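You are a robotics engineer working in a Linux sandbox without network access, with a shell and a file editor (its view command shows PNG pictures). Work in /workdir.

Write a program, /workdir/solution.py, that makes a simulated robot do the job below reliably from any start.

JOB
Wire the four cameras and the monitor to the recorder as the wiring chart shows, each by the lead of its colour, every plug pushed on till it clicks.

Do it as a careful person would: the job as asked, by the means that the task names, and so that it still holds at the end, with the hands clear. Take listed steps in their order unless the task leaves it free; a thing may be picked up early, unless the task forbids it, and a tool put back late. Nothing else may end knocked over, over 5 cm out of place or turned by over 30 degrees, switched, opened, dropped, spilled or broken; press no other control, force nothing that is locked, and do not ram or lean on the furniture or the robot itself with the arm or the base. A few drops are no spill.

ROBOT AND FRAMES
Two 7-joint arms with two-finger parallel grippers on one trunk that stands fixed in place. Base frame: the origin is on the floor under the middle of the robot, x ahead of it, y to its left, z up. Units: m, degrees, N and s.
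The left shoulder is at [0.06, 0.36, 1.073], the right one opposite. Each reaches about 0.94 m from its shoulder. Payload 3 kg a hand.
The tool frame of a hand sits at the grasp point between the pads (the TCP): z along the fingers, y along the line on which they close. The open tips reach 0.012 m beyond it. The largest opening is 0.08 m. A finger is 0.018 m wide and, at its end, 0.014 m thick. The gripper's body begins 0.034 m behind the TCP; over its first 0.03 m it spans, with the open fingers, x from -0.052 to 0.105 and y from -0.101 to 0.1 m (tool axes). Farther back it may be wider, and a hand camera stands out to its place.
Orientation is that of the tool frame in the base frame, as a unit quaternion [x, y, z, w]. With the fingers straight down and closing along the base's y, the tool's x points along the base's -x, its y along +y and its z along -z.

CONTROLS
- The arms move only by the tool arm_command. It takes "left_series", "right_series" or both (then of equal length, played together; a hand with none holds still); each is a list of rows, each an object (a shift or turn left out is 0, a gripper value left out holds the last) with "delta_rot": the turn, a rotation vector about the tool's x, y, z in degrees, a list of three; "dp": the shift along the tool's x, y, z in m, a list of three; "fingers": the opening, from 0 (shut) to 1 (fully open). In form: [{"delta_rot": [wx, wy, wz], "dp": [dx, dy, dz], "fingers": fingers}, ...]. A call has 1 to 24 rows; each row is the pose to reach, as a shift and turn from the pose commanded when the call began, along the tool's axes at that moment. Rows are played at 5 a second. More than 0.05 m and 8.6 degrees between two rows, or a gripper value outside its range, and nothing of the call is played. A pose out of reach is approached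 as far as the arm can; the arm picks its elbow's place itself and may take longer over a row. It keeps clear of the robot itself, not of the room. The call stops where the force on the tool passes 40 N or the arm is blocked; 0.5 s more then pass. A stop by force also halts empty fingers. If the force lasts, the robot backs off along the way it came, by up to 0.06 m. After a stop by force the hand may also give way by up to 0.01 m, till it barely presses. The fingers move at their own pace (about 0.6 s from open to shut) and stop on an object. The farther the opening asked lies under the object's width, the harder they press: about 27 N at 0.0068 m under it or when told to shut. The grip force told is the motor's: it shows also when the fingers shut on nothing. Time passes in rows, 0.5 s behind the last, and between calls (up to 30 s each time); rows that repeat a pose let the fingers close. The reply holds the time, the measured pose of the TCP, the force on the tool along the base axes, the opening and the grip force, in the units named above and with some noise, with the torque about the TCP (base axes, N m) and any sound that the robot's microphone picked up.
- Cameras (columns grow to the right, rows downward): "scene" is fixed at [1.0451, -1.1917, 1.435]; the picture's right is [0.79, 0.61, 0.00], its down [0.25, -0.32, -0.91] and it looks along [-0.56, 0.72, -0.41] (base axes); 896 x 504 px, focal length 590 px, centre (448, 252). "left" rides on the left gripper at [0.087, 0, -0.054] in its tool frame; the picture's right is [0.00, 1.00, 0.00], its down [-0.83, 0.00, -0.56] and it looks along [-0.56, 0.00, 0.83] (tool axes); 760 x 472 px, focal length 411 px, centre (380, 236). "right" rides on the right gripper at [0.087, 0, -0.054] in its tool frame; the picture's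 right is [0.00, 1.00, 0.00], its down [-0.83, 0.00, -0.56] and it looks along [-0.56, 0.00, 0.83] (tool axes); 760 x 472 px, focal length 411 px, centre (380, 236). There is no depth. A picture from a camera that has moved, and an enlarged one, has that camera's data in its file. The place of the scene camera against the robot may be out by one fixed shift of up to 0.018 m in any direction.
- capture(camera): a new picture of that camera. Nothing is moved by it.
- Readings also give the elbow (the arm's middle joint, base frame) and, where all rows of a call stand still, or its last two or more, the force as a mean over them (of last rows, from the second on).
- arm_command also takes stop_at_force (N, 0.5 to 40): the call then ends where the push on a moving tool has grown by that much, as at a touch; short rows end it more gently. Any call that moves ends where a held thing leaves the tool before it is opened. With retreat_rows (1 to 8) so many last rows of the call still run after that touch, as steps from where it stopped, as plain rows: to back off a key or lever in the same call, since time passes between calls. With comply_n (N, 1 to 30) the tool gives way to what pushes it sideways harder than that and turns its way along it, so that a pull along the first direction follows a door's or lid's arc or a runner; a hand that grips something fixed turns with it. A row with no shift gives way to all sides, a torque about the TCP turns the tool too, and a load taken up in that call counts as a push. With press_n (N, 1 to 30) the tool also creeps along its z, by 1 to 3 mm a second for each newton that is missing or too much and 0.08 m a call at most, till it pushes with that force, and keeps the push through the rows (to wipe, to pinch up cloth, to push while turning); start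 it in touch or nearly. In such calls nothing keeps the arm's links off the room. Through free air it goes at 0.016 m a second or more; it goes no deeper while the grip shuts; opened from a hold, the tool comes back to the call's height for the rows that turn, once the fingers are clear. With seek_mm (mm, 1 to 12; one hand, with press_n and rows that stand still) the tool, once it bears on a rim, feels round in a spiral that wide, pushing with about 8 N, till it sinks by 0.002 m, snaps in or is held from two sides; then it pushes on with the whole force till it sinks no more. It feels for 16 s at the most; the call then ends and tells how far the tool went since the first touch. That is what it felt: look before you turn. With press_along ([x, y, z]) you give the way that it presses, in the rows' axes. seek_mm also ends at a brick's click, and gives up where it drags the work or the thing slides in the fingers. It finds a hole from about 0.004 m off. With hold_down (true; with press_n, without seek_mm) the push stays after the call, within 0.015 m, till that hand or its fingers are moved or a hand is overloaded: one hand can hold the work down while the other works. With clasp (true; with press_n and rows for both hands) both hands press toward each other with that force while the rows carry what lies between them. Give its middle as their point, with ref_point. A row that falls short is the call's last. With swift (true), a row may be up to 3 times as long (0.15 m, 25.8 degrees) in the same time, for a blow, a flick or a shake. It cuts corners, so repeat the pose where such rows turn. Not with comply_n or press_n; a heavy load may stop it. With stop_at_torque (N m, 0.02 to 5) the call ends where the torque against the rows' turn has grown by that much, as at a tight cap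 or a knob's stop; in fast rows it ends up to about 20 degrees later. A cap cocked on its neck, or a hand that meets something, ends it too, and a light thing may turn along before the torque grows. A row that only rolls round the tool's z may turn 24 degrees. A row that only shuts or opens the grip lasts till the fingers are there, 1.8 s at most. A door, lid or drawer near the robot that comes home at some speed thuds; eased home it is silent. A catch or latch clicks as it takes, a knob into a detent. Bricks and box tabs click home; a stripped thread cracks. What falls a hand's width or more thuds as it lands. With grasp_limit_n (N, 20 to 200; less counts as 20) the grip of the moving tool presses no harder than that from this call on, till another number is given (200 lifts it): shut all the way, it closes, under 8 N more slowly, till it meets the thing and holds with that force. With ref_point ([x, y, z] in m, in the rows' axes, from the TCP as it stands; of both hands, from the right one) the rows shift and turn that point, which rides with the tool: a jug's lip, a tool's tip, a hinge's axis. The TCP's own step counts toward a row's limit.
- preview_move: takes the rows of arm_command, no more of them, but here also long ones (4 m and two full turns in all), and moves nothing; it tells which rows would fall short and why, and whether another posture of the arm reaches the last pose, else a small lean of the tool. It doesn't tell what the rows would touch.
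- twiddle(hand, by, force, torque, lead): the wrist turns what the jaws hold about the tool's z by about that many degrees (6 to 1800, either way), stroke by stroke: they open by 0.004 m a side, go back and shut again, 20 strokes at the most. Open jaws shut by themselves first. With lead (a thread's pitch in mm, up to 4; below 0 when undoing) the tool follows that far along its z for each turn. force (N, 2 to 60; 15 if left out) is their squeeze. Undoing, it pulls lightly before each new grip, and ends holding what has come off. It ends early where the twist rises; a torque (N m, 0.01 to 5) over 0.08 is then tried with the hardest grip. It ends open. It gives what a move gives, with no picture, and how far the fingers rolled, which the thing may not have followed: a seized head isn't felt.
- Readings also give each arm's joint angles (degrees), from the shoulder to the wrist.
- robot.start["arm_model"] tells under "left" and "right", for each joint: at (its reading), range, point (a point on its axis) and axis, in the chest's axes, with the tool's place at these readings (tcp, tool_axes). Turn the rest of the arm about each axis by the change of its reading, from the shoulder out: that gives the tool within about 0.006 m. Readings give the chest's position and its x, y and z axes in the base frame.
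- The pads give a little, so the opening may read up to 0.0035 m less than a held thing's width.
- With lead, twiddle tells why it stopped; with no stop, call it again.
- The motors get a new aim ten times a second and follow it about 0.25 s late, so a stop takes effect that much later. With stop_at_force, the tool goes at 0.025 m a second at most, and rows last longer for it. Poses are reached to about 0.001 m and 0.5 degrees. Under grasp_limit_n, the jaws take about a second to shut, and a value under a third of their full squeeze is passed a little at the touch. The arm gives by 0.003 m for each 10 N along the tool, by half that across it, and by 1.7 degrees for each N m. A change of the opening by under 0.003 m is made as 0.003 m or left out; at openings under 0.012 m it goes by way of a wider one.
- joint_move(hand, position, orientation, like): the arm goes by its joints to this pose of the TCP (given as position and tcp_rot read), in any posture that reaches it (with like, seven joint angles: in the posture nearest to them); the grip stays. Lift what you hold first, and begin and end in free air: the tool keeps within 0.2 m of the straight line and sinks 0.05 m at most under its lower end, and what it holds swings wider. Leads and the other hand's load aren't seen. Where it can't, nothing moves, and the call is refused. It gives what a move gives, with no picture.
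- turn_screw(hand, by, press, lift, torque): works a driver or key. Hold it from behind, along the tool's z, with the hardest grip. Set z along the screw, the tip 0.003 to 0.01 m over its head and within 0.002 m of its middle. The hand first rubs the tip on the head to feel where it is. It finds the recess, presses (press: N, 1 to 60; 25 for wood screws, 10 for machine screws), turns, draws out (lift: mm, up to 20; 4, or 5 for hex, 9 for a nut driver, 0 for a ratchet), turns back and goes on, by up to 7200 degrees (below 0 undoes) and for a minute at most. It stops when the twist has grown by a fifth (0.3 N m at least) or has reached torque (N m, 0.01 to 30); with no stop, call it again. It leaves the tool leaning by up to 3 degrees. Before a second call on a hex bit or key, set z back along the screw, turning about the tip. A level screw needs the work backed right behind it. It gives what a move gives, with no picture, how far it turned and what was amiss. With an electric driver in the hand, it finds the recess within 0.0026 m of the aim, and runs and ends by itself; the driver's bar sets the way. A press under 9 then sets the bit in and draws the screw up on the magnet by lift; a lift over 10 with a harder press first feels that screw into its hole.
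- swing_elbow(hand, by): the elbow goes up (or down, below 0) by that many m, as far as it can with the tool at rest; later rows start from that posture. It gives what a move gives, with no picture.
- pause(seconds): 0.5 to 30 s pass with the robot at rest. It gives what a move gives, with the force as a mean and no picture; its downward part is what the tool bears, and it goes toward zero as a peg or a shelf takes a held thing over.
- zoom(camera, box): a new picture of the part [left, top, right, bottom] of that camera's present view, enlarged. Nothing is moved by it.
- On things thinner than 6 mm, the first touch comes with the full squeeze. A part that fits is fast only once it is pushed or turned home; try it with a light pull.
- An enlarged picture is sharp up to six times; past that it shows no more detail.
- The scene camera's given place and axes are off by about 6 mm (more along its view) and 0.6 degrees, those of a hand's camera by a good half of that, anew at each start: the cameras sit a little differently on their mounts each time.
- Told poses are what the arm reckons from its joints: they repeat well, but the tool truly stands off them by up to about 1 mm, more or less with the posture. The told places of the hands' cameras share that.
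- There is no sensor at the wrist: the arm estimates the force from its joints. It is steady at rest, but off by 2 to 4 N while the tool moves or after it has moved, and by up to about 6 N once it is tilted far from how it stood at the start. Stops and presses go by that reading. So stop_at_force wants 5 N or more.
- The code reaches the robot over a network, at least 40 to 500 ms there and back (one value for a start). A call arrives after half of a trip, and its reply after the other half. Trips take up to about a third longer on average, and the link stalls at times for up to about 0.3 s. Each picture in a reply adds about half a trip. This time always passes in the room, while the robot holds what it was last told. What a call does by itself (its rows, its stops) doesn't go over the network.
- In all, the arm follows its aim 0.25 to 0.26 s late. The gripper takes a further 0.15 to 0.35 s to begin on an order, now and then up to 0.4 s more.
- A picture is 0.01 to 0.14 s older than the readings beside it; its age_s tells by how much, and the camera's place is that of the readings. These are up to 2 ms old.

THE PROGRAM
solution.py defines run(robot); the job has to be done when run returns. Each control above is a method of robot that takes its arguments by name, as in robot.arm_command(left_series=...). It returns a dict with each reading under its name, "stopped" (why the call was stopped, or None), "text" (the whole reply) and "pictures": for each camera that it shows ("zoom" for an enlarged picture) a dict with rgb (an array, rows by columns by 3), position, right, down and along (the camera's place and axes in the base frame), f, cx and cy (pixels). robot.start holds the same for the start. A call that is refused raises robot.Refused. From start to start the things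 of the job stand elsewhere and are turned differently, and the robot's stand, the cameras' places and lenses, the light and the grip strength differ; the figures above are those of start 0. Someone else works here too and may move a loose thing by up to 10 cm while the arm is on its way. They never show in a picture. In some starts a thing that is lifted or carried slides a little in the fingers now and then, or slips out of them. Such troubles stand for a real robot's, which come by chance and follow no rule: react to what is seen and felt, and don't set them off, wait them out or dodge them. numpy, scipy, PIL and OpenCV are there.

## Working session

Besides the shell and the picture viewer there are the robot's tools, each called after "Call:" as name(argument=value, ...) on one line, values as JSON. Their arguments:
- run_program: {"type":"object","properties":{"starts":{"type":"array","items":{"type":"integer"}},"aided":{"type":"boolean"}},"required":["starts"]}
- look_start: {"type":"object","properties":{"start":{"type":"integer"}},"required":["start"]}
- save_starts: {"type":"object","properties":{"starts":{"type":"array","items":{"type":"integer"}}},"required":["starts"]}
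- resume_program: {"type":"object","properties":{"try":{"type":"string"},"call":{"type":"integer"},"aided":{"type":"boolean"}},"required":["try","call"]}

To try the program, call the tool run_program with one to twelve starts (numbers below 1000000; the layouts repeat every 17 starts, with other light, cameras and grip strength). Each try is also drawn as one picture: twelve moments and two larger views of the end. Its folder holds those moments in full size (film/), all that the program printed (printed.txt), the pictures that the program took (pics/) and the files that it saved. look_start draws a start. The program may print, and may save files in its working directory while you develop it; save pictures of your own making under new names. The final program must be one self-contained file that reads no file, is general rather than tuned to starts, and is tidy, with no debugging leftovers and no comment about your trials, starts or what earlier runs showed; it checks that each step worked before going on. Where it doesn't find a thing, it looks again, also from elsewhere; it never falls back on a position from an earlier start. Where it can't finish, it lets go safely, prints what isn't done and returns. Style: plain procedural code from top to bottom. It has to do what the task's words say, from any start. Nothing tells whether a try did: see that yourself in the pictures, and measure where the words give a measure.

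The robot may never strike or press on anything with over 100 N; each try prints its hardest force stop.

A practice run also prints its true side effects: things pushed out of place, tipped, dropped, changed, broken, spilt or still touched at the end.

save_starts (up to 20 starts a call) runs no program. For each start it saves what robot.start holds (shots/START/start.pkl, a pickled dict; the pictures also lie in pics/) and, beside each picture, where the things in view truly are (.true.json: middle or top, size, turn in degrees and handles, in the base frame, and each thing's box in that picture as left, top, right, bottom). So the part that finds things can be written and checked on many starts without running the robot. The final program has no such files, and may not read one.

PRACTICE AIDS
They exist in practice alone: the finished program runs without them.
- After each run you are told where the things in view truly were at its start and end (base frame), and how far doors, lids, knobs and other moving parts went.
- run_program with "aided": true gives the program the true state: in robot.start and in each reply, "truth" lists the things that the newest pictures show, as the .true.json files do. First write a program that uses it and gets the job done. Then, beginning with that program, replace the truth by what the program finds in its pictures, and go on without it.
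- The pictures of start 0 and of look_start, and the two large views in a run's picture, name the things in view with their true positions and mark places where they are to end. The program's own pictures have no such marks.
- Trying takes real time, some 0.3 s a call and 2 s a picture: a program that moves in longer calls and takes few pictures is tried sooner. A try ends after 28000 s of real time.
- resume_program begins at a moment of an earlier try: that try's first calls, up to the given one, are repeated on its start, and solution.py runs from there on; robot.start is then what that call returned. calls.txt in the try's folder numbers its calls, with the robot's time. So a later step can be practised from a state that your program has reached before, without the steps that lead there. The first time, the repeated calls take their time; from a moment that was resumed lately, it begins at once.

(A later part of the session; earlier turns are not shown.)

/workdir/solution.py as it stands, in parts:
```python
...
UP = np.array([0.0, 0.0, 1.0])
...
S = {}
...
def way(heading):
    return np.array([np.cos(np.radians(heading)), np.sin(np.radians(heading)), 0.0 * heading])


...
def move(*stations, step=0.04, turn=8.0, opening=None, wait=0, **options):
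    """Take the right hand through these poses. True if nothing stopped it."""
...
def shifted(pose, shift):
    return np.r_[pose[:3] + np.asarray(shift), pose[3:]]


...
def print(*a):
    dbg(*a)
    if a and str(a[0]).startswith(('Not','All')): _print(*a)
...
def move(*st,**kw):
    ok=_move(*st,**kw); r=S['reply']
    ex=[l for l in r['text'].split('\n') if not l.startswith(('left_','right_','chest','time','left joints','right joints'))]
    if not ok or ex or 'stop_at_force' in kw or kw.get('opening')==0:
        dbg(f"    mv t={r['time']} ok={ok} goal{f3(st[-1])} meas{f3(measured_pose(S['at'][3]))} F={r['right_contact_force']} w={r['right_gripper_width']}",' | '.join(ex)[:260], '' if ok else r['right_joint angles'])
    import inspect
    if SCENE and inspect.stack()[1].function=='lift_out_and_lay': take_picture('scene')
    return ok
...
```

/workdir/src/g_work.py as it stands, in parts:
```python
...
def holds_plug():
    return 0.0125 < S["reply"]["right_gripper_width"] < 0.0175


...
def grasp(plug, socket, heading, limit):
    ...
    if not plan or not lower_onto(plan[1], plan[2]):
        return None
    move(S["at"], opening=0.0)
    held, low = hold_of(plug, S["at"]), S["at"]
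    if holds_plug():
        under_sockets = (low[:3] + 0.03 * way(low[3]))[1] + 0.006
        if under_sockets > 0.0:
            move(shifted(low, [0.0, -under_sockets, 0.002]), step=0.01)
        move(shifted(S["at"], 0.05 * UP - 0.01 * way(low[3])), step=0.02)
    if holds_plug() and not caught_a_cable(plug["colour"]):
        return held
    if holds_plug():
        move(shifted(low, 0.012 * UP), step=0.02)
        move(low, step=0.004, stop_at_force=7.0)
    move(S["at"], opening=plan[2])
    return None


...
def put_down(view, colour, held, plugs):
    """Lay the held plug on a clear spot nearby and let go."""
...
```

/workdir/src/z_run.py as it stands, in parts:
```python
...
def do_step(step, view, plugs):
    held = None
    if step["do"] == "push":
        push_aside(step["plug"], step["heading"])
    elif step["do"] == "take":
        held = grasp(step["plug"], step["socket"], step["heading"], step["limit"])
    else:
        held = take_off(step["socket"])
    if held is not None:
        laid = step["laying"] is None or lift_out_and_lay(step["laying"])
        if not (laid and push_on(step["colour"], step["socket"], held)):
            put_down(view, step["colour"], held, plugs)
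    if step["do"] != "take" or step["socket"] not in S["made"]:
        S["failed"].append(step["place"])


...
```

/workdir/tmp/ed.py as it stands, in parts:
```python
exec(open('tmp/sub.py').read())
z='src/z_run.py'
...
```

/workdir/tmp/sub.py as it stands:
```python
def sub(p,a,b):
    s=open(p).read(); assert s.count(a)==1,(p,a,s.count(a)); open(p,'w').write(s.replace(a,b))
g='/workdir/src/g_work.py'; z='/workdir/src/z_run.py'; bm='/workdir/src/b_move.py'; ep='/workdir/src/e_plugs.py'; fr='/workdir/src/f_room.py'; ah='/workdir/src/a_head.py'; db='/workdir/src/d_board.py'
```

```bash
cd /workdir && cat runs/034_start2017/printed.txt; cut -c1-220 runs/034_start2017/dbg.txt | head -80
```

```text
survey t=439 cpu=1.4 pic0: 
      b(-0.204,-0.029,184|0.8); b(0.215,-0.015,4|0.9)
choose_step t=439 cpu=0.8 pic0: =========== push blue(-0.204,-0.029)>None:10.3 hd184 
      alt 
look_closely t=446 cpu=0.3 pic1: blue[-0.2035 -0.0299 0.0080] hd186 p-0 s1.00 m0.85
    push plan 5.9 [-0.1992 -0.0130 0.0196 95.9 24.0 0.0] -> [-0.1922 -0.0806 0.0196 95.9 24.0 0.0]
    mv t=448.8 ok=True goal[-0.1963 -0.0413 0.0836 95.9 24.0 0.0] meas[-0.1955 -0.0415 0.0831 95.9 23.9 -0.2] F=[-1.9, 0.5, -0.3] w=0.0  
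    mv t=453.1 ok=True goal[-0.1992 -0.0130 0.0196 95.9 24.0 0.0] meas[-0.1990 -0.0124 0.0196 95.9 24.2 0.3] F=[-1.6, -0.7, -0.6] w=0.0  
push_aside t=457 cpu=0.6 pic1: True
survey t=461 cpu=1.4 pic2: 
      b(-0.195,-0.091,199|0.8); b(0.215,-0.015,5|0.8)
choose_step t=461 cpu=0.4 pic2: =========== take blue(-0.195,-0.091)>YARD LAY:-0.5 hd199 [ 0.17 -0.11]
      alt take blue(-0.195,-0.091)>CH 4 LAY:6.4
look_closely t=467 cpu=0.3 pic3: blue[-0.1932 -0.0923 0.0080] hd200 p0 s1.00 m0.81
    plan 9.7 [-0.1900 -0.0924 0.0177 200.0 6.0 -7.0] turn 0 open 0.027
grasp t=467 cpu=0.4 pic3: None
survey t=473 cpu=1.4 pic4: 
      b(-0.195,-0.091,198|0.8); b(0.216,-0.015,4|0.8)
choose_step t=473 cpu=0.4 pic4: =========== take blue(-0.195,-0.091)>YARD LAY:2.5 hd198 [ 0.17 -0.11]
      alt take blue(-0.195,-0.091)>CH 4 LAY:9.3
look_closely t=480 cpu=0.4 pic5: blue[-0.1935 -0.0923 0.0080] hd200 p0 s1.00 m0.82
    plan 9.7 [-0.1903 -0.0924 0.0177 200.3 6.0 -7.0] turn 0 open 0.027
    fit2 blue[-0.1940 -0.0923 0.0059] hd200 p0 s1.00 m0.84
    plan 9.7 [-0.1908 -0.0924 0.0177 199.9 6.0 -7.0] turn 0 open 0.027
    mv t=486.6 ok=True goal[-0.1908 -0.0924 0.0177 199.9 6.0 -7.0] meas[-0.1903 -0.0922 0.0181 199.8 6.3 -6.9] F=[-1.1, -1.2, -0.8] w=0.0271  
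    mv t=487.7 ok=True goal[-0.1908 -0.0924 0.0177 199.9 6.0 -7.0] meas[-0.1904 -0.0922 0.0182 199.7 5.8 -6.8] F=[-1.1, -0.8, -0.8] w=0.0159  
grasp t=489 cpu=0.7 pic7: [-0.0020 0.0000 0.0100 6.0]
lift_out_and_lay t=513 cpu=0.1 pic7: True
fit_held_plug t=517 cpu=1.0 pic8: [-0.0005 -0.0003 0.0140 6.0] m0.67
    mv t=530.2 ok=False goal[-0.1503 -0.0340 0.0474 90.0 6.0 0.0] meas[-0.1498 -0.0150 0.0475 90.7 3.5 0.8] F=[-2.6, -0.4, -3.0] w=0.014 the right tool went since the first touch: [0.0062, 0.0054, 0.0] | heard: snap | st
push_on t=533 cpu=1.1 pic8: True
survey t=536 cpu=1.4 pic9: 
      b(0.173,-0.155,10|0.8)
choose_step t=536 cpu=0.4 pic9: =========== push blue(0.173,-0.155)>None:-7.3 hd10 
      alt take blue(0.173,-0.155)>CH 4:-7.2 unplug blue(-0.150,-0.015)>YARD LAY:-6.0
look_closely t=542 cpu=0.5 pic10: blue[0.1746 -0.1557 0.0080] hd10 p-0 s1.00 m0.86
    push plan 6.4 [0.1224 -0.1471 0.0130 99.8 0.0 0.0] -> [0.1297 -0.1894 0.0130 99.8 0.0 0.0]
    mv t=544.8 ok=True goal[0.1224 -0.1471 0.0830 99.8 0.0 0.0] meas[0.1224 -0.1464 0.0835 99.8 0.1 -0.1] F=[-1.1, 1.6, -1.1] w=0.0  
    mv t=549.2 ok=False goal[0.1224 -0.1471 0.0130 99.8 0.0 0.0] meas[0.1229 -0.1461 0.0159 99.8 -0.0 0.0] F=[-0.7, 0.0, 0.9] w=0.0 stopped in row 4 (right hand): the force on the tool changed by as much as was asked; th
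push_aside t=553 cpu=1.2 pic10: True
survey t=557 cpu=1.6 pic11: 
      b(0.169,-0.202,0|0.7)
choose_step t=557 cpu=0.1 pic11: =========== take blue(0.169,-0.202)>CH 4:-15.0 hd0 
      alt unplug blue(-0.150,-0.015)>YARD LAY:-6.0
look_closely t=563 cpu=0.4 pic12: blue[0.1703 -0.2027 0.0080] hd-0 p0 s1.00 m0.80
    plan 0.0 [0.1671 -0.2027 0.0149 -0.3 10.0 0.0] turn 0 open 0.027
    fit2 blue[0.1710 -0.2026 0.0063] hd-0 p0 s1.00 m0.82
    plan 0.0 [0.1678 -0.2026 0.0149 -0.3 10.0 0.0] turn 0 open 0.027
    mv t=570.1 ok=True goal[0.1678 -0.2026 0.0149 -0.3 10.0 0.0] meas[0.1686 -0.2024 0.0145 -0.5 10.0 0.1] F=[-2.1, 0.1, -2.4] w=0.0271  
    mv t=571.4 ok=True goal[0.1678 -0.2026 0.0149 -0.3 10.0 0.0] meas[0.1686 -0.2024 0.0144 0.0 10.1 0.1] F=[-2.2, 0.1, -2.2] w=0.0161  
grasp t=573 cpu=0.8 pic14: [-0.0020 0.0000 0.0073 10.0]
fit_held_plug t=578 cpu=1.0 pic15: [0.0000 0.0000 0.0076 10.0] m0.61
    mv t=589.0 ok=False goal[0.0370 -0.0333 0.0410 90.0 10.0 0.0] meas[0.0366 -0.0140 0.0410 90.2 7.4 -0.6] F=[-2.8, -1.0, -0.8] w=0.0159 the right tool went since the first touch: [0.0061, 0.0061, 0.0007] | heard: snap 
push_on t=592 cpu=1.1 pic15: True
survey t=595 cpu=1.8 pic16: 
      
choose_step t=595 cpu=0.0 pic16: None
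seated_plug t=602 cpu=0.1 pic17: DOOR yellow[-0.2301 -0.0153 0.0335] hd92 p0 s0.00 m0.90
seated_plug t=602 cpu=0.1 pic17: YARD blue[-0.1499 -0.0146 0.0335] hd91 p0 s0.00 m0.84
seated_plug t=602 cpu=0.1 pic17: CH 1 red[-0.0730 -0.0138 0.0335] hd92 p0 s0.00 m0.88
seated_plug t=604 cpu=0.2 pic18: CH 2 yellow[-0.0381 -0.0143 0.0335] hd91 p-0 s0.00 m0.95
seated_plug t=604 cpu=0.1 pic18: CH 3 green[-0.0005 -0.0152 0.0335] hd91 p0 s0.00 m0.80
seated_plug t=604 cpu=0.1 pic18: CH 4 blue[0.0371 -0.0142 0.0335] hd89 p0 s0.00 m0.85
seated_plug t=604 cpu=0.1 pic18: OUT white[0.0747 -0.0135 0.0335] hd89 p0 s0.00 m0.80
seated_plug t=608 cpu=0.1 pic19: GATE red[0.1493 -0.0135 0.0335] hd90 p-0 s0.00 m0.84
seated_plug t=608 cpu=0.1 pic19: SHED green[0.2290 -0.0159 0.0335] hd90 p0 s0.00 m0.80
seated_plug t=608 cpu=0.1 pic19: MONITOR white[0.3224 -0.0131 0.0335] hd89 p0 s0.00 m0.87
[] ['CH 1', 'CH 2', 'CH 3', 'CH 4', 'DOOR', 'GATE', 'MONITOR', 'OUT', 'SHED', 'YARD']
```

View /workdir/runs/034_start2017/film.png

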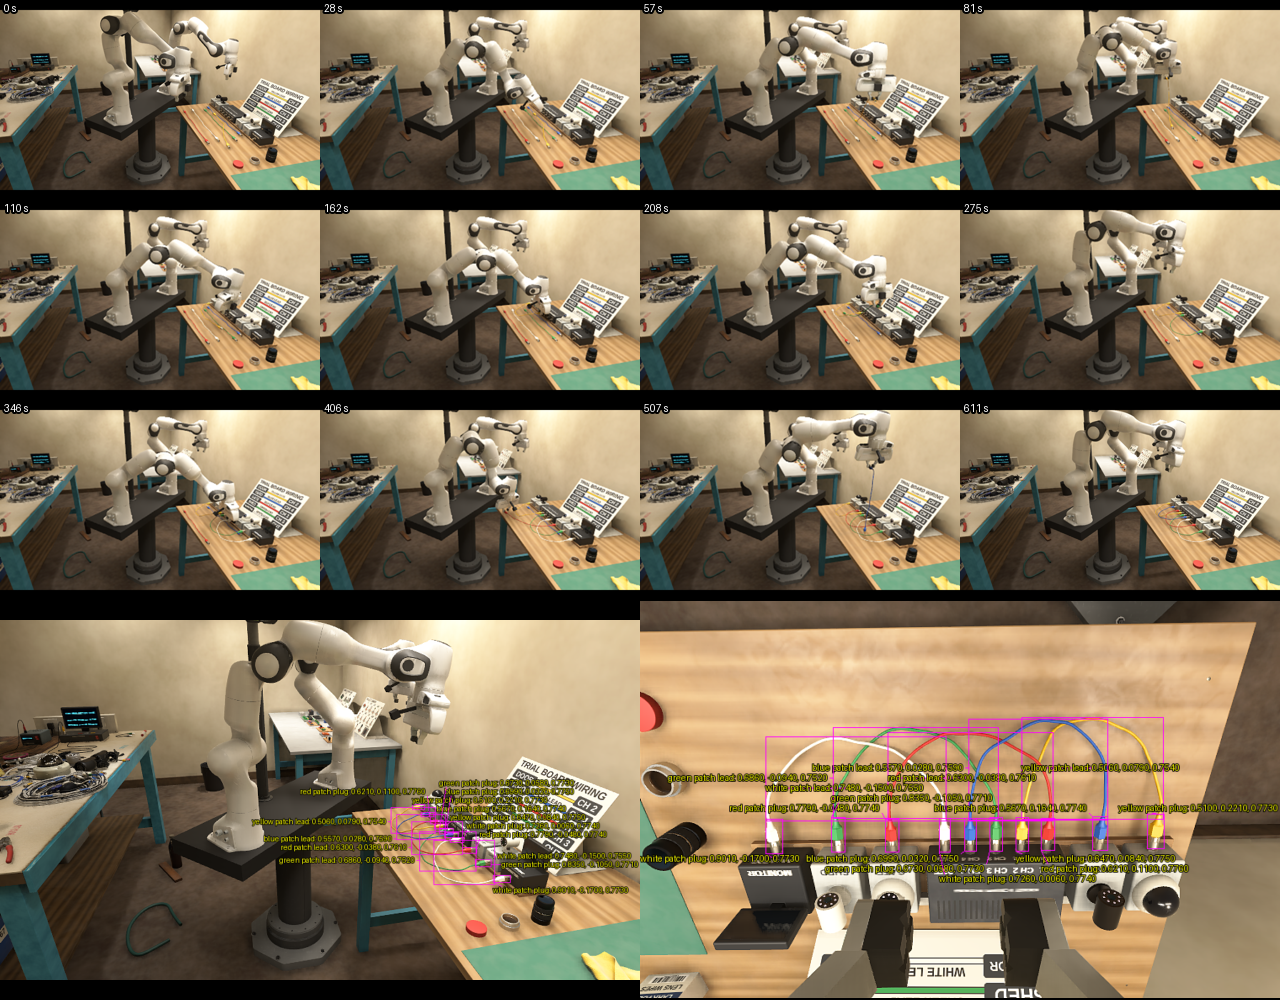

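```bash
cd /workdir && python - <<'EOF'
exec(open('tmp/sub.py').read())
sub('src/z_run.py','''            put_down(view, step["colour"], held, plugs)
''','''            print(f"A {step['colour']} plug", "did not go on." if holds_plug() else "slipped out of the fingers.")
            put_down(view, step["colour"], held, plugs)
''')
sub('src/g_work.py','''        move(shifted(S["at"], 0.05 * UP - 0.01 * way(low[3])), step=0.02)
''','''        move(shifted(S["at"], 0.05 * UP - 0.01 * way(low[3])), step=0.02)
        if not holds_plug():
            print(f"A {plug['colour']} plug slipped out of the fingers as it was lifted.")
''')
EOF
./mk.sh && diff tmp/solution_029.py solution.py; awk 'length>120' solution.py | wc -l; python -m pyflakes solution.py 2>&1 | head; md5sum solution.py; rm -rf tmp/src_035; cp -r src tmp/src_035; cp solution.py tmp/solution_035.py
```

```text
700c700,701
<             boxes += [(u - 0.0085, u + 0.0085, SEATED_N - 0.026, 0.042), (u - 0.005, u + 0.005, -0.08, 0.035)]
---
>             boxes += [(u - 0.0085, u + 0.0085, SEATED_N - 0.018, 0.042), (u - 0.005, u + 0.005, -0.044, 0.038),
>                       (u - 0.005, u + 0.005, -0.08, 0.035)]
984a986,987
>         if not holds_plug():
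>             print(f"A {plug['colour']} plug slipped out of the fingers as it was lifted.")
1016c1019
<     for side in (90.0, -90.0, 70.0, -70.0, 110.0, -110.0):
---
>     for side in (90.0, -90.0, 70.0, -70.0, 110.0, -110.0, wrap(-90.0 - plug["heading"])):
1019c1022
<         if worth > 12.0:
---
>         if worth > 12.0 or abs(abs(side) - 90.0) > 20.0:
1028c1031
<         which, facing, tilt = [x.ravel() for x in np.meshgrid(range(len(touches)), [180.0, 0.0], [0.0, 12.0, 24.0])]
---
>         which, facing, tilt = [x.ravel() for x in np.meshgrid(range(len(touches)), [180, 0], [0, 12, 15, 18, 24])]
1286c1289
<     since a wired lead loops over what lies there."""
---
>     since a wired lead loops over what lies there and its plugs shut in what lies under the sockets."""
1290c1293,1294
<         rank = (-15.0 if free_ends(plug["colour"]) == 1 else -100.0 * nearest) + 3.0 * failures_near(plug["centre"])
---
>         rank = -15.0 if free_ends(plug["colour"]) == 1 else -100.0 * nearest - 5.0 * (nearest > -0.04)
>         rank += 3.0 * failures_near(plug["centre"])
1312a1317
>             print(f"A {step['colour']} plug", "did not go on." if holds_plug() else "slipped out of the fingers.")
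0
python3.13: No module named pyflakes
b55fefe2e9ca1f3d8b57f8cb214f7a65  solution.py
```

Call:
run_program(starts=[2034,2018,2019,2020,2021,2022,2023,2024,2025])

```text
start 2034: the program ran to its end; ended at 617 s after 290 calls; force stops 0; side effects: none; picture: runs/035_start2034/film.png
truly, at the start (base frame, m): yellow patch lead middle [0.711, -0.074, 0.744]; yellow patch plug middle [0.6, 0.099, 0.748], turned 52.0 degrees; yellow patch plug middle [0.798, -0.263, 0.748], turned 9.0 degrees; blue patch lead middle [0.672, 0.048, 0.743]; blue patch plug middle [0.519, 0.191, 0.748], turned 15.0 degrees; blue patch plug middle [0.825, -0.096, 0.748], turned 28.0 degrees; red patch lead middle [0.532, -0.138, 0.743]; red patch plug middle [0.385, 0.012, 0.748], turned 35.0 degrees; red patch plug middle [0.678, -0.289, 0.748], turned 35.0 degrees; green patch lead middle [0.663, -0.021, 0.743]; green patch plug middle [0.515, 0.128, 0.748], turned 30.0 degrees; green patch plug middle [0.811, -0.169, 0.748], turned 38.0 degrees; white patch lead middle [0.575, -0.08, 0.743]; white patch plug middle [0.43, 0.071, 0.748], turned 37.0 degrees; white patch plug middle [0.722, -0.231, 0.748], turned 37.0 degrees; red cap middle [0.882, -0.397, 0.747], turned 135.0 degrees
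truly, at the end (base frame, m): yellow patch lead middle [0.509, 0.078, 0.753]; yellow patch plug middle [0.647, 0.084, 0.773], turned 72.0 degrees; yellow patch plug middle [0.511, 0.221, 0.775], turned 35.0 degrees; blue patch lead middle [0.559, 0.024, 0.756]; blue patch plug middle [0.7, 0.032, 0.775], turned -150.0 degrees; blue patch plug middle [0.567, 0.164, 0.775], turned -10.0 degrees; red patch lead middle [0.632, -0.04, 0.759]; red patch plug middle [0.621, 0.11, 0.774], turned 92.0 degrees; red patch plug middle [0.78, -0.049, 0.774], turned -101.0 degrees; green patch lead middle [0.686, -0.093, 0.756]; green patch plug middle [0.673, 0.058, 0.774], turned -46.0 degrees; green patch plug middle [0.836, -0.105, 0.774], turned -48.0 degrees; white patch lead middle [0.748, -0.151, 0.757]; white patch plug middle [0.726, 0.005, 0.775], turned -135.0 degrees; white patch plug middle [0.901, -0.17, 0.774], turned 132.0 degrees
Chart: GATE to CH 1 by red; DOOR to CH 2 by yellow; SHED to CH 3 by green; YARD to CH 4 by blue; MONITOR to OUT by white
All ten plugs are home.

start 2018: the program ran to its end; ended at 541 s after 270 calls; force stops 0; side effects: none; picture: runs/035_start2018/film.png
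truly, at the start (base frame, m): yellow patch lead middle [0.63, -0.107, 0.743]; yellow patch plug middle [0.475, 0.035, 0.748], turned 35.0 degrees; yellow patch plug middle [0.785, -0.249, 0.748], turned 36.0 degrees; blue patch lead middle [0.577, 0.084, 0.743]; blue patch plug middle [0.407, 0.208, 0.748], turned 40.0 degrees; blue patch plug middle [0.746, -0.041, 0.748], turned 41.0 degrees; red patch lead middle [0.524, -0.12, 0.743]; red patch plug middle [0.373, 0.025, 0.748], turned 36.0 degrees; red patch plug middle [0.675, -0.266, 0.748], turned 36.0 degrees; green patch lead middle [0.544, 0.018, 0.743]; green patch plug middle [0.393, 0.164, 0.748], turned 38.0 degrees; green patch plug middle [0.696, -0.127, 0.748], turned 38.0 degrees; white patch lead middle [0.465, -0.01, 0.743]; white patch plug middle [0.318, 0.139, 0.748], turned 36.0 degrees; white patch plug middle [0.613, -0.16, 0.748], turned 36.0 degrees; red cap middle [0.847, -0.362, 0.747], turned 135.0 degrees
truly, at the end (base frame, m): yellow patch lead middle [0.471, 0.113, 0.758]; yellow patch plug middle [0.611, 0.118, 0.776], turned 138.0 degrees; yellow patch plug middle [0.475, 0.256, 0.776], turned 57.0 degrees; blue patch lead middle [0.527, 0.059, 0.755]; blue patch plug middle [0.532, 0.199, 0.774], turned -50.0 degrees; blue patch plug middle [0.664, 0.067, 0.774], turned 137.0 degrees; red patch lead middle [0.593, -0.002, 0.764]; red patch plug middle [0.586, 0.146, 0.774], turned 176.0 degrees; red patch plug middle [0.744, -0.013, 0.775], turned 10.0 degrees; green patch lead middle [0.65, -0.057, 0.756]; green patch plug middle [0.638, 0.093, 0.774], turned -65.0 degrees; green patch plug middle [0.801, -0.069, 0.774], turned -28.0 degrees; white patch lead middle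 [0.713, -0.115, 0.757]; white patch plug middle [0.691, 0.04, 0.775], turned -132.0 degrees; white patch plug middle [0.866, -0.134, 0.774], turned 136.0 degrees
Chart: GATE to CH 1 by red; DOOR to CH 2 by yellow; SHED to CH 3 by green; YARD to CH 4 by blue; MONITOR to OUT by white
All ten plugs are home.

start 2019: the program ran to its end; ended at 744 s after 354 calls; force stops 0; side effects: none; picture: runs/035_start2019/film.png
truly, at the start (base frame, m): yellow patch lead middle [0.637, -0.127, 0.743]; yellow patch plug middle [0.484, 0.016, 0.748], turned 35.0 degrees; yellow patch plug middle [0.79, -0.271, 0.748], turned 36.0 degrees; blue patch lead middle [0.751, -0.074, 0.743]; blue patch plug middle [0.584, 0.052, 0.748], turned 22.0 degrees; blue patch plug middle [0.919, -0.2, 0.748], turned 30.0 degrees; red patch lead middle [0.528, -0.133, 0.743]; red patch plug middle [0.376, 0.012, 0.748], turned 37.0 degrees; red patch plug middle [0.68, -0.278, 0.748], turned 37.0 degrees; green patch lead middle [0.61, -0.039, 0.743]; green patch plug middle [0.488, 0.13, 0.748], turned 23.0 degrees; green patch plug middle [0.753, -0.189, 0.748], turned 18.0 degrees; white patch lead middle [0.62, -0.034, 0.744]; white patch plug middle [0.451, 0.088, 0.748], turned 36.0 degrees; white patch plug middle [0.8, -0.142, 0.748], turned 51.0 degrees; wiring chart middle [0.882, 0.226, 0.873], turned -44.0 degrees
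truly, at the end (base frame, m): yellow patch lead middle [0.505, 0.08, 0.753]; yellow patch plug middle [0.647, 0.085, 0.774], turned -32.0 degrees; yellow patch plug middle [0.511, 0.221, 0.773], turned -103.0 degrees; blue patch lead middle [0.56, 0.023, 0.754]; blue patch plug middle [0.699, 0.032, 0.773], turned 133.0 degrees; blue patch plug middle [0.567, 0.164, 0.774], turned -49.0 degrees; red patch lead middle [0.631, -0.04, 0.759]; red patch plug middle [0.621, 0.11, 0.773], turned 28.0 degrees; red patch plug middle [0.779, -0.048, 0.773], turned -95.0 degrees; green patch lead middle [0.688, -0.093, 0.754]; green patch plug middle [0.836, -0.105, 0.774], turned 140.0 degrees; green patch plug middle [0.674, 0.058, 0.774], turned 136.0 degrees; white patch lead middle [0.751, -0.15, 0.754]; white patch plug middle [0.901, -0.17, 0.775], turned -53.0 degrees; white patch plug middle [0.726, 0.005, 0.774], turned 140.0 degrees
Chart: GATE to CH 1 by red; DOOR to CH 2 by yellow; SHED to CH 3 by green; YARD to CH 4 by blue; MONITOR to OUT by white
A white plug slipped out of the fingers.
All ten plugs are home.

start 2020: the program ran to its end; ended at 574 s after 260 calls; force stops 0; side effects: none; picture: runs/035_start2020/film.png
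truly, at the start (base frame, m): yellow patch lead middle [0.598, -0.018, 0.743]; yellow patch plug middle [0.453, 0.133, 0.748], turned 31.0 degrees; yellow patch plug middle [0.743, -0.17, 0.748], turned 32.0 degrees; blue patch lead middle [0.61, 0.15, 0.743]; blue patch plug middle [0.448, 0.282, 0.748], turned 1.0 degrees; blue patch plug middle [0.77, 0.014, 0.748], turned 7.0 degrees; red patch lead middle [0.557, -0.072, 0.743]; red patch plug middle [0.405, 0.072, 0.748], turned 36.0 degrees; red patch plug middle [0.708, -0.218, 0.748], turned 36.0 degrees; green patch lead middle [0.674, 0.069, 0.744]; green patch plug middle [0.559, 0.243, 0.748], turned -17.0 degrees; green patch plug middle [0.803, -0.096, 0.748], turned 7.0 degrees; white patch lead middle [0.482, 0.019, 0.743]; white patch plug middle [0.318, 0.151, 0.748], turned 42.0 degrees; white patch plug middle [0.645, -0.113, 0.748], turned 43.0 degrees; wiring chart middle [0.918, 0.305, 0.873], turned -49.0 degrees
truly, at the end (base frame, m): yellow patch lead middle [0.472, 0.184, 0.755]; yellow patch plug middle [0.612, 0.19, 0.774], turned 135.0 degrees; yellow patch plug middle [0.475, 0.327, 0.774], turned -46.0 degrees; blue patch lead middle [0.527, 0.13, 0.756]; blue patch plug middle [0.532, 0.27, 0.774], turned -52.0 degrees; blue patch plug middle [0.664, 0.137, 0.774], turned -10.0 degrees; red patch lead middle [0.594, 0.068, 0.762]; red patch plug middle [0.586, 0.216, 0.775], turned -123.0 degrees; red patch plug middle [0.744, 0.058, 0.774], turned -40.0 degrees; green patch lead middle [0.651, 0.013, 0.755]; green patch plug middle [0.638, 0.164, 0.773], turned -44.0 degrees; green patch plug middle [0.801, 0.001, 0.775], turned -12.0 degrees; white patch lead middle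 [0.715, -0.043, 0.756]; white patch plug middle [0.69, 0.112, 0.775], turned -83.0 degrees; white patch plug middle [0.866, -0.064, 0.774], turned 134.0 degrees
Chart: GATE to CH 1 by red; DOOR to CH 2 by yellow; SHED to CH 3 by green; YARD to CH 4 by blue; MONITOR to OUT by white
All ten plugs are home.

start 2021: the program ran to its end; ended at 624 s after 283 calls; force stops 0; side effects: none; picture: runs/035_start2021/film.png
truly, at the start (base frame, m): yellow patch lead middle [0.638, -0.123, 0.743]; yellow patch plug middle [0.486, 0.023, 0.748], turned 35.0 degrees; yellow patch plug middle [0.789, -0.269, 0.748], turned 35.0 degrees; blue patch lead middle [0.711, -0.088, 0.743]; blue patch plug middle [0.619, 0.096, 0.748], turned -2.0 degrees; blue patch plug middle [0.845, -0.248, 0.748], turned 28.0 degrees; red patch lead middle [0.551, -0.163, 0.743]; red patch plug middle [0.401, -0.016, 0.748], turned 37.0 degrees; red patch plug middle [0.7, -0.31, 0.748], turned 37.0 degrees; green patch lead middle [0.593, -0.005, 0.743]; green patch plug middle [0.462, 0.159, 0.748], turned 29.0 degrees; green patch plug middle [0.73, -0.164, 0.748], turned 35.0 degrees; white patch lead middle [0.512, -0.058, 0.743]; white patch plug middle [0.357, 0.084, 0.748], turned 41.0 degrees; white patch plug middle [0.667, -0.199, 0.748], turned 41.0 degrees; red cap middle [0.882, -0.397, 0.747], turned 135.0 degrees
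truly, at the end (base frame, m): yellow patch lead middle [0.504, 0.083, 0.756]; yellow patch plug middle [0.647, 0.084, 0.774], turned 133.0 degrees; yellow patch plug middle [0.51, 0.221, 0.776], turned -37.0 degrees; blue patch lead middle [0.556, 0.027, 0.755]; blue patch plug middle [0.699, 0.032, 0.774], turned -60.0 degrees; blue patch plug middle [0.567, 0.164, 0.775], turned 63.0 degrees; red patch lead middle [0.631, -0.04, 0.759]; red patch plug middle [0.621, 0.11, 0.775], turned -153.0 degrees; red patch plug middle [0.78, -0.048, 0.772], turned -114.0 degrees; green patch lead middle [0.685, -0.093, 0.755]; green patch plug middle [0.673, 0.058, 0.774], turned -44.0 degrees; green patch plug middle [0.836, -0.105, 0.774], turned 0.0 degrees; white patch lead middle [0.748, -0.151, 0.756]; white patch plug middle [0.726, 0.005, 0.772], turned 51.0 degrees; white patch plug middle [0.901, -0.17, 0.774], turned 131.0 degrees
Chart: GATE to CH 1 by red; DOOR to CH 2 by yellow; SHED to CH 3 by green; YARD to CH 4 by blue; MONITOR to OUT by white
All ten plugs are home.

start 2022: the program ran to its end; ended at 624 s after 263 calls; force stops 0; side effects: none; picture: runs/035_start2022/film.png
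truly, at the start (base frame, m): yellow patch lead middle [0.623, -0.132, 0.743]; yellow patch plug middle [0.484, 0.026, 0.748], turned 28.0 degrees; yellow patch plug middle [0.761, -0.29, 0.748], turned 29.0 degrees; blue patch lead middle [0.725, -0.06, 0.743]; blue patch plug middle [0.566, 0.077, 0.748], turned 36.0 degrees; blue patch plug middle [0.884, -0.197, 0.748], turned 37.0 degrees; red patch lead middle [0.546, -0.146, 0.743]; red patch plug middle [0.397, 0.002, 0.748], turned 35.0 degrees; red patch plug middle [0.695, -0.295, 0.748], turned 35.0 degrees; green patch lead middle [0.681, -0.117, 0.743]; green patch plug middle [0.536, 0.036, 0.748], turned 35.0 degrees; green patch plug middle [0.826, -0.269, 0.748], turned 35.0 degrees; white patch lead middle [0.549, -0.066, 0.743]; white patch plug middle [0.411, 0.093, 0.748], turned 32.0 degrees; white patch plug middle [0.687, -0.224, 0.748], turned 33.0 degrees; wiring chart middle [0.907, 0.215, 0.873], turned -41.0 degrees
truly, at the end (base frame, m): yellow patch lead middle [0.508, 0.077, 0.756]; yellow patch plug middle [0.647, 0.084, 0.774], turned 136.0 degrees; yellow patch plug middle [0.511, 0.221, 0.774], turned 129.0 degrees; blue patch lead middle [0.561, 0.024, 0.756]; blue patch plug middle [0.567, 0.164, 0.774], turned -106.0 degrees; blue patch plug middle [0.699, 0.032, 0.775], turned 130.0 degrees; red patch lead middle [0.63, -0.039, 0.762]; red patch plug middle [0.621, 0.11, 0.775], turned -101.0 degrees; red patch plug middle [0.779, -0.048, 0.773], turned -134.0 degrees; green patch lead middle [0.687, -0.094, 0.756]; green patch plug middle [0.673, 0.058, 0.773], turned -43.0 degrees; green patch plug middle [0.836, -0.105, 0.774], turned 128.0 degrees; white patch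 lead middle [0.75, -0.15, 0.754]; white patch plug middle [0.726, 0.006, 0.773], turned -29.0 degrees; white patch plug middle [0.901, -0.17, 0.774], turned 132.0 degrees
Chart: GATE to CH 1 by red; DOOR to CH 2 by yellow; SHED to CH 3 by green; YARD to CH 4 by blue; MONITOR to OUT by white
All ten plugs are home.

start 2023: the program ran to its end; ended at 610 s after 309 calls; force stops 0; side effects: none; picture: runs/035_start2023/film.png
truly, at the start (base frame, m): yellow patch lead middle [0.734, -0.061, 0.744]; yellow patch plug middle [0.614, 0.11, 0.748], turned -125.0 degrees; yellow patch plug middle [0.876, -0.214, 0.748], turned 31.0 degrees; blue patch lead middle [0.688, 0.026, 0.743]; blue patch plug middle [0.532, 0.156, 0.748], turned 17.0 degrees; blue patch plug middle [0.827, -0.118, 0.748], turned 5.0 degrees; red patch lead middle [0.608, -0.204, 0.743]; red patch plug middle [0.46, -0.055, 0.748], turned 35.0 degrees; red patch plug middle [0.755, -0.354, 0.748], turned 35.0 degrees; green patch lead middle [0.6, -0.062, 0.743]; green patch plug middle [0.451, 0.086, 0.748], turned 38.0 degrees; green patch plug middle [0.749, -0.21, 0.748], turned 38.0 degrees; white patch lead middle [0.604, -0.137, 0.743]; white patch plug middle [0.459, 0.015, 0.748], turned 36.0 degrees; white patch plug middle [0.749, -0.289, 0.748], turned 36.0 degrees; wiring chart middle [0.918, 0.224, 0.873], turned -52.0 degrees
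truly, at the end (base frame, m): yellow patch lead middle [0.509, 0.077, 0.756]; yellow patch plug middle [0.646, 0.084, 0.777], turned -150.0 degrees; yellow patch plug middle [0.511, 0.221, 0.773], turned -60.0 degrees; blue patch lead middle [0.559, 0.025, 0.758]; blue patch plug middle [0.567, 0.164, 0.776], turned -125.0 degrees; blue patch plug middle [0.7, 0.032, 0.774], turned -44.0 degrees; red patch lead middle [0.629, -0.038, 0.763]; red patch plug middle [0.621, 0.11, 0.775], turned 139.0 degrees; red patch plug middle [0.779, -0.048, 0.775], turned 114.0 degrees; green patch lead middle [0.684, -0.092, 0.758]; green patch plug middle [0.673, 0.058, 0.775], turned -45.0 degrees; green patch plug middle [0.836, -0.105, 0.774], turned -44.0 degrees; white patch lead middle [0.747, -0.15, 0.759]; white patch plug middle [0.726, 0.005, 0.774], turned -178.0 degrees; white patch plug middle [0.901, -0.17, 0.774], turned 129.0 degrees
Chart: GATE to CH 1 by red; DOOR to CH 2 by yellow; SHED to CH 3 by green; YARD to CH 4 by blue; MONITOR to OUT by white
All ten plugs are home.

start 2024: the program ran to its end; ended at 834 s after 380 calls; force stops 0; side effects: none; picture: runs/035_start2024/film.png
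truly, at the start (base frame, m): yellow patch lead middle [0.562, -0.008, 0.743]; yellow patch plug middle [0.423, 0.149, 0.748], turned 29.0 degrees; yellow patch plug middle [0.701, -0.165, 0.748], turned 30.0 degrees; blue patch lead middle [0.746, -0.029, 0.743]; blue patch plug middle [0.601, 0.123, 0.748], turned 29.0 degrees; blue patch plug middle [0.891, -0.182, 0.748], turned 30.0 degrees; red patch lead middle [0.599, -0.166, 0.743]; red patch plug middle [0.452, -0.017, 0.748], turned 34.0 degrees; red patch plug middle [0.746, -0.316, 0.748], turned 35.0 degrees; green patch lead middle [0.633, -0.053, 0.743]; green patch plug middle [0.496, 0.106, 0.748], turned 32.0 degrees; green patch plug middle [0.77, -0.212, 0.748], turned 32.0 degrees; white patch lead middle [0.575, -0.091, 0.743]; white patch plug middle [0.437, 0.068, 0.748], turned 32.0 degrees; white patch plug middle [0.713, -0.249, 0.748], turned 33.0 degrees; wiring chart middle [0.854, 0.254, 0.873], turned -43.0 degrees
truly, at the end (base frame, m): yellow patch lead middle [0.508, 0.077, 0.754]; yellow patch plug middle [0.647, 0.084, 0.774], turned 137.0 degrees; yellow patch plug middle [0.511, 0.221, 0.773], turned 143.0 degrees; blue patch lead middle [0.566, 0.018, 0.753]; blue patch plug middle [0.699, 0.032, 0.772], turned 131.0 degrees; blue patch plug middle [0.567, 0.164, 0.774], turned 135.0 degrees; red patch lead middle [0.631, -0.039, 0.759]; red patch plug middle [0.621, 0.11, 0.774], turned -46.0 degrees; red patch plug middle [0.779, -0.048, 0.773], turned -156.0 degrees; green patch lead middle [0.685, -0.091, 0.753]; green patch plug middle [0.673, 0.058, 0.773], turned 114.0 degrees; green patch plug middle [0.836, -0.105, 0.773], turned 171.0 degrees; white patch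 lead middle [0.751, -0.15, 0.755]; white patch plug middle [0.726, 0.006, 0.774], turned -59.0 degrees; white patch plug middle [0.901, -0.17, 0.774], turned 134.0 degrees
Chart: GATE to CH 1 by red; DOOR to CH 2 by yellow; SHED to CH 3 by green; YARD to CH 4 by blue; MONITOR to OUT by white
A blue plug slipped out of the fingers.
A yellow plug slipped out of the fingers as it was lifted.
All ten plugs are home.

start 2025: the program ran to its end; ended at 632 s after 288 calls; force stops 0; side effects: none; picture: runs/035_start2025/film.png
truly, at the start (base frame, m): yellow patch lead middle [0.689, -0.138, 0.745]; yellow patch plug middle [0.659, 0.066, 0.748], turned -90.0 degrees; yellow patch plug middle [0.781, -0.321, 0.748], turned 34.0 degrees; blue patch lead middle [0.736, -0.081, 0.743]; blue patch plug middle [0.614, 0.09, 0.748], turned 21.0 degrees; blue patch plug middle [0.851, -0.256, 0.748], turned 16.0 degrees; red patch lead middle [0.551, -0.164, 0.743]; red patch plug middle [0.402, -0.016, 0.748], turned 36.0 degrees; red patch plug middle [0.7, -0.312, 0.748], turned 36.0 degrees; green patch lead middle [0.643, 0.004, 0.743]; green patch plug middle [0.508, 0.165, 0.748], turned 37.0 degrees; green patch plug middle [0.789, -0.145, 0.748], turned 44.0 degrees; white patch lead middle [0.624, -0.089, 0.743]; white patch plug middle [0.465, 0.048, 0.748], turned 17.0 degrees; white patch plug middle [0.783, -0.226, 0.748], turned 17.0 degrees; wiring chart middle [0.868, 0.272, 0.873], turned -38.0 degrees
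truly, at the end (base frame, m): yellow patch lead middle [0.509, 0.078, 0.753]; yellow patch plug middle [0.647, 0.084, 0.774], turned -136.0 degrees; yellow patch plug middle [0.511, 0.221, 0.773], turned -62.0 degrees; blue patch lead middle [0.558, 0.025, 0.755]; blue patch plug middle [0.699, 0.032, 0.774], turned -176.0 degrees; blue patch plug middle [0.567, 0.164, 0.773], turned 149.0 degrees; red patch lead middle [0.631, -0.039, 0.762]; red patch plug middle [0.621, 0.11, 0.773], turned -3.0 degrees; red patch plug middle [0.779, -0.048, 0.776], turned 123.0 degrees; green patch lead middle [0.681, -0.09, 0.755]; green patch plug middle [0.673, 0.058, 0.774], turned -46.0 degrees; green patch plug middle [0.835, -0.104, 0.774], turned 137.0 degrees; white patch lead middle [0.75, -0.15, 0.755]; white patch plug middle [0.726, 0.005, 0.775], turned -176.0 degrees; white patch plug middle [0.901, -0.17, 0.775], turned 110.0 degrees
Chart: GATE to CH 1 by red; DOOR to CH 2 by yellow; SHED to CH 3 by green; YARD to CH 4 by blue; MONITOR to OUT by white
All ten plugs are home.
```

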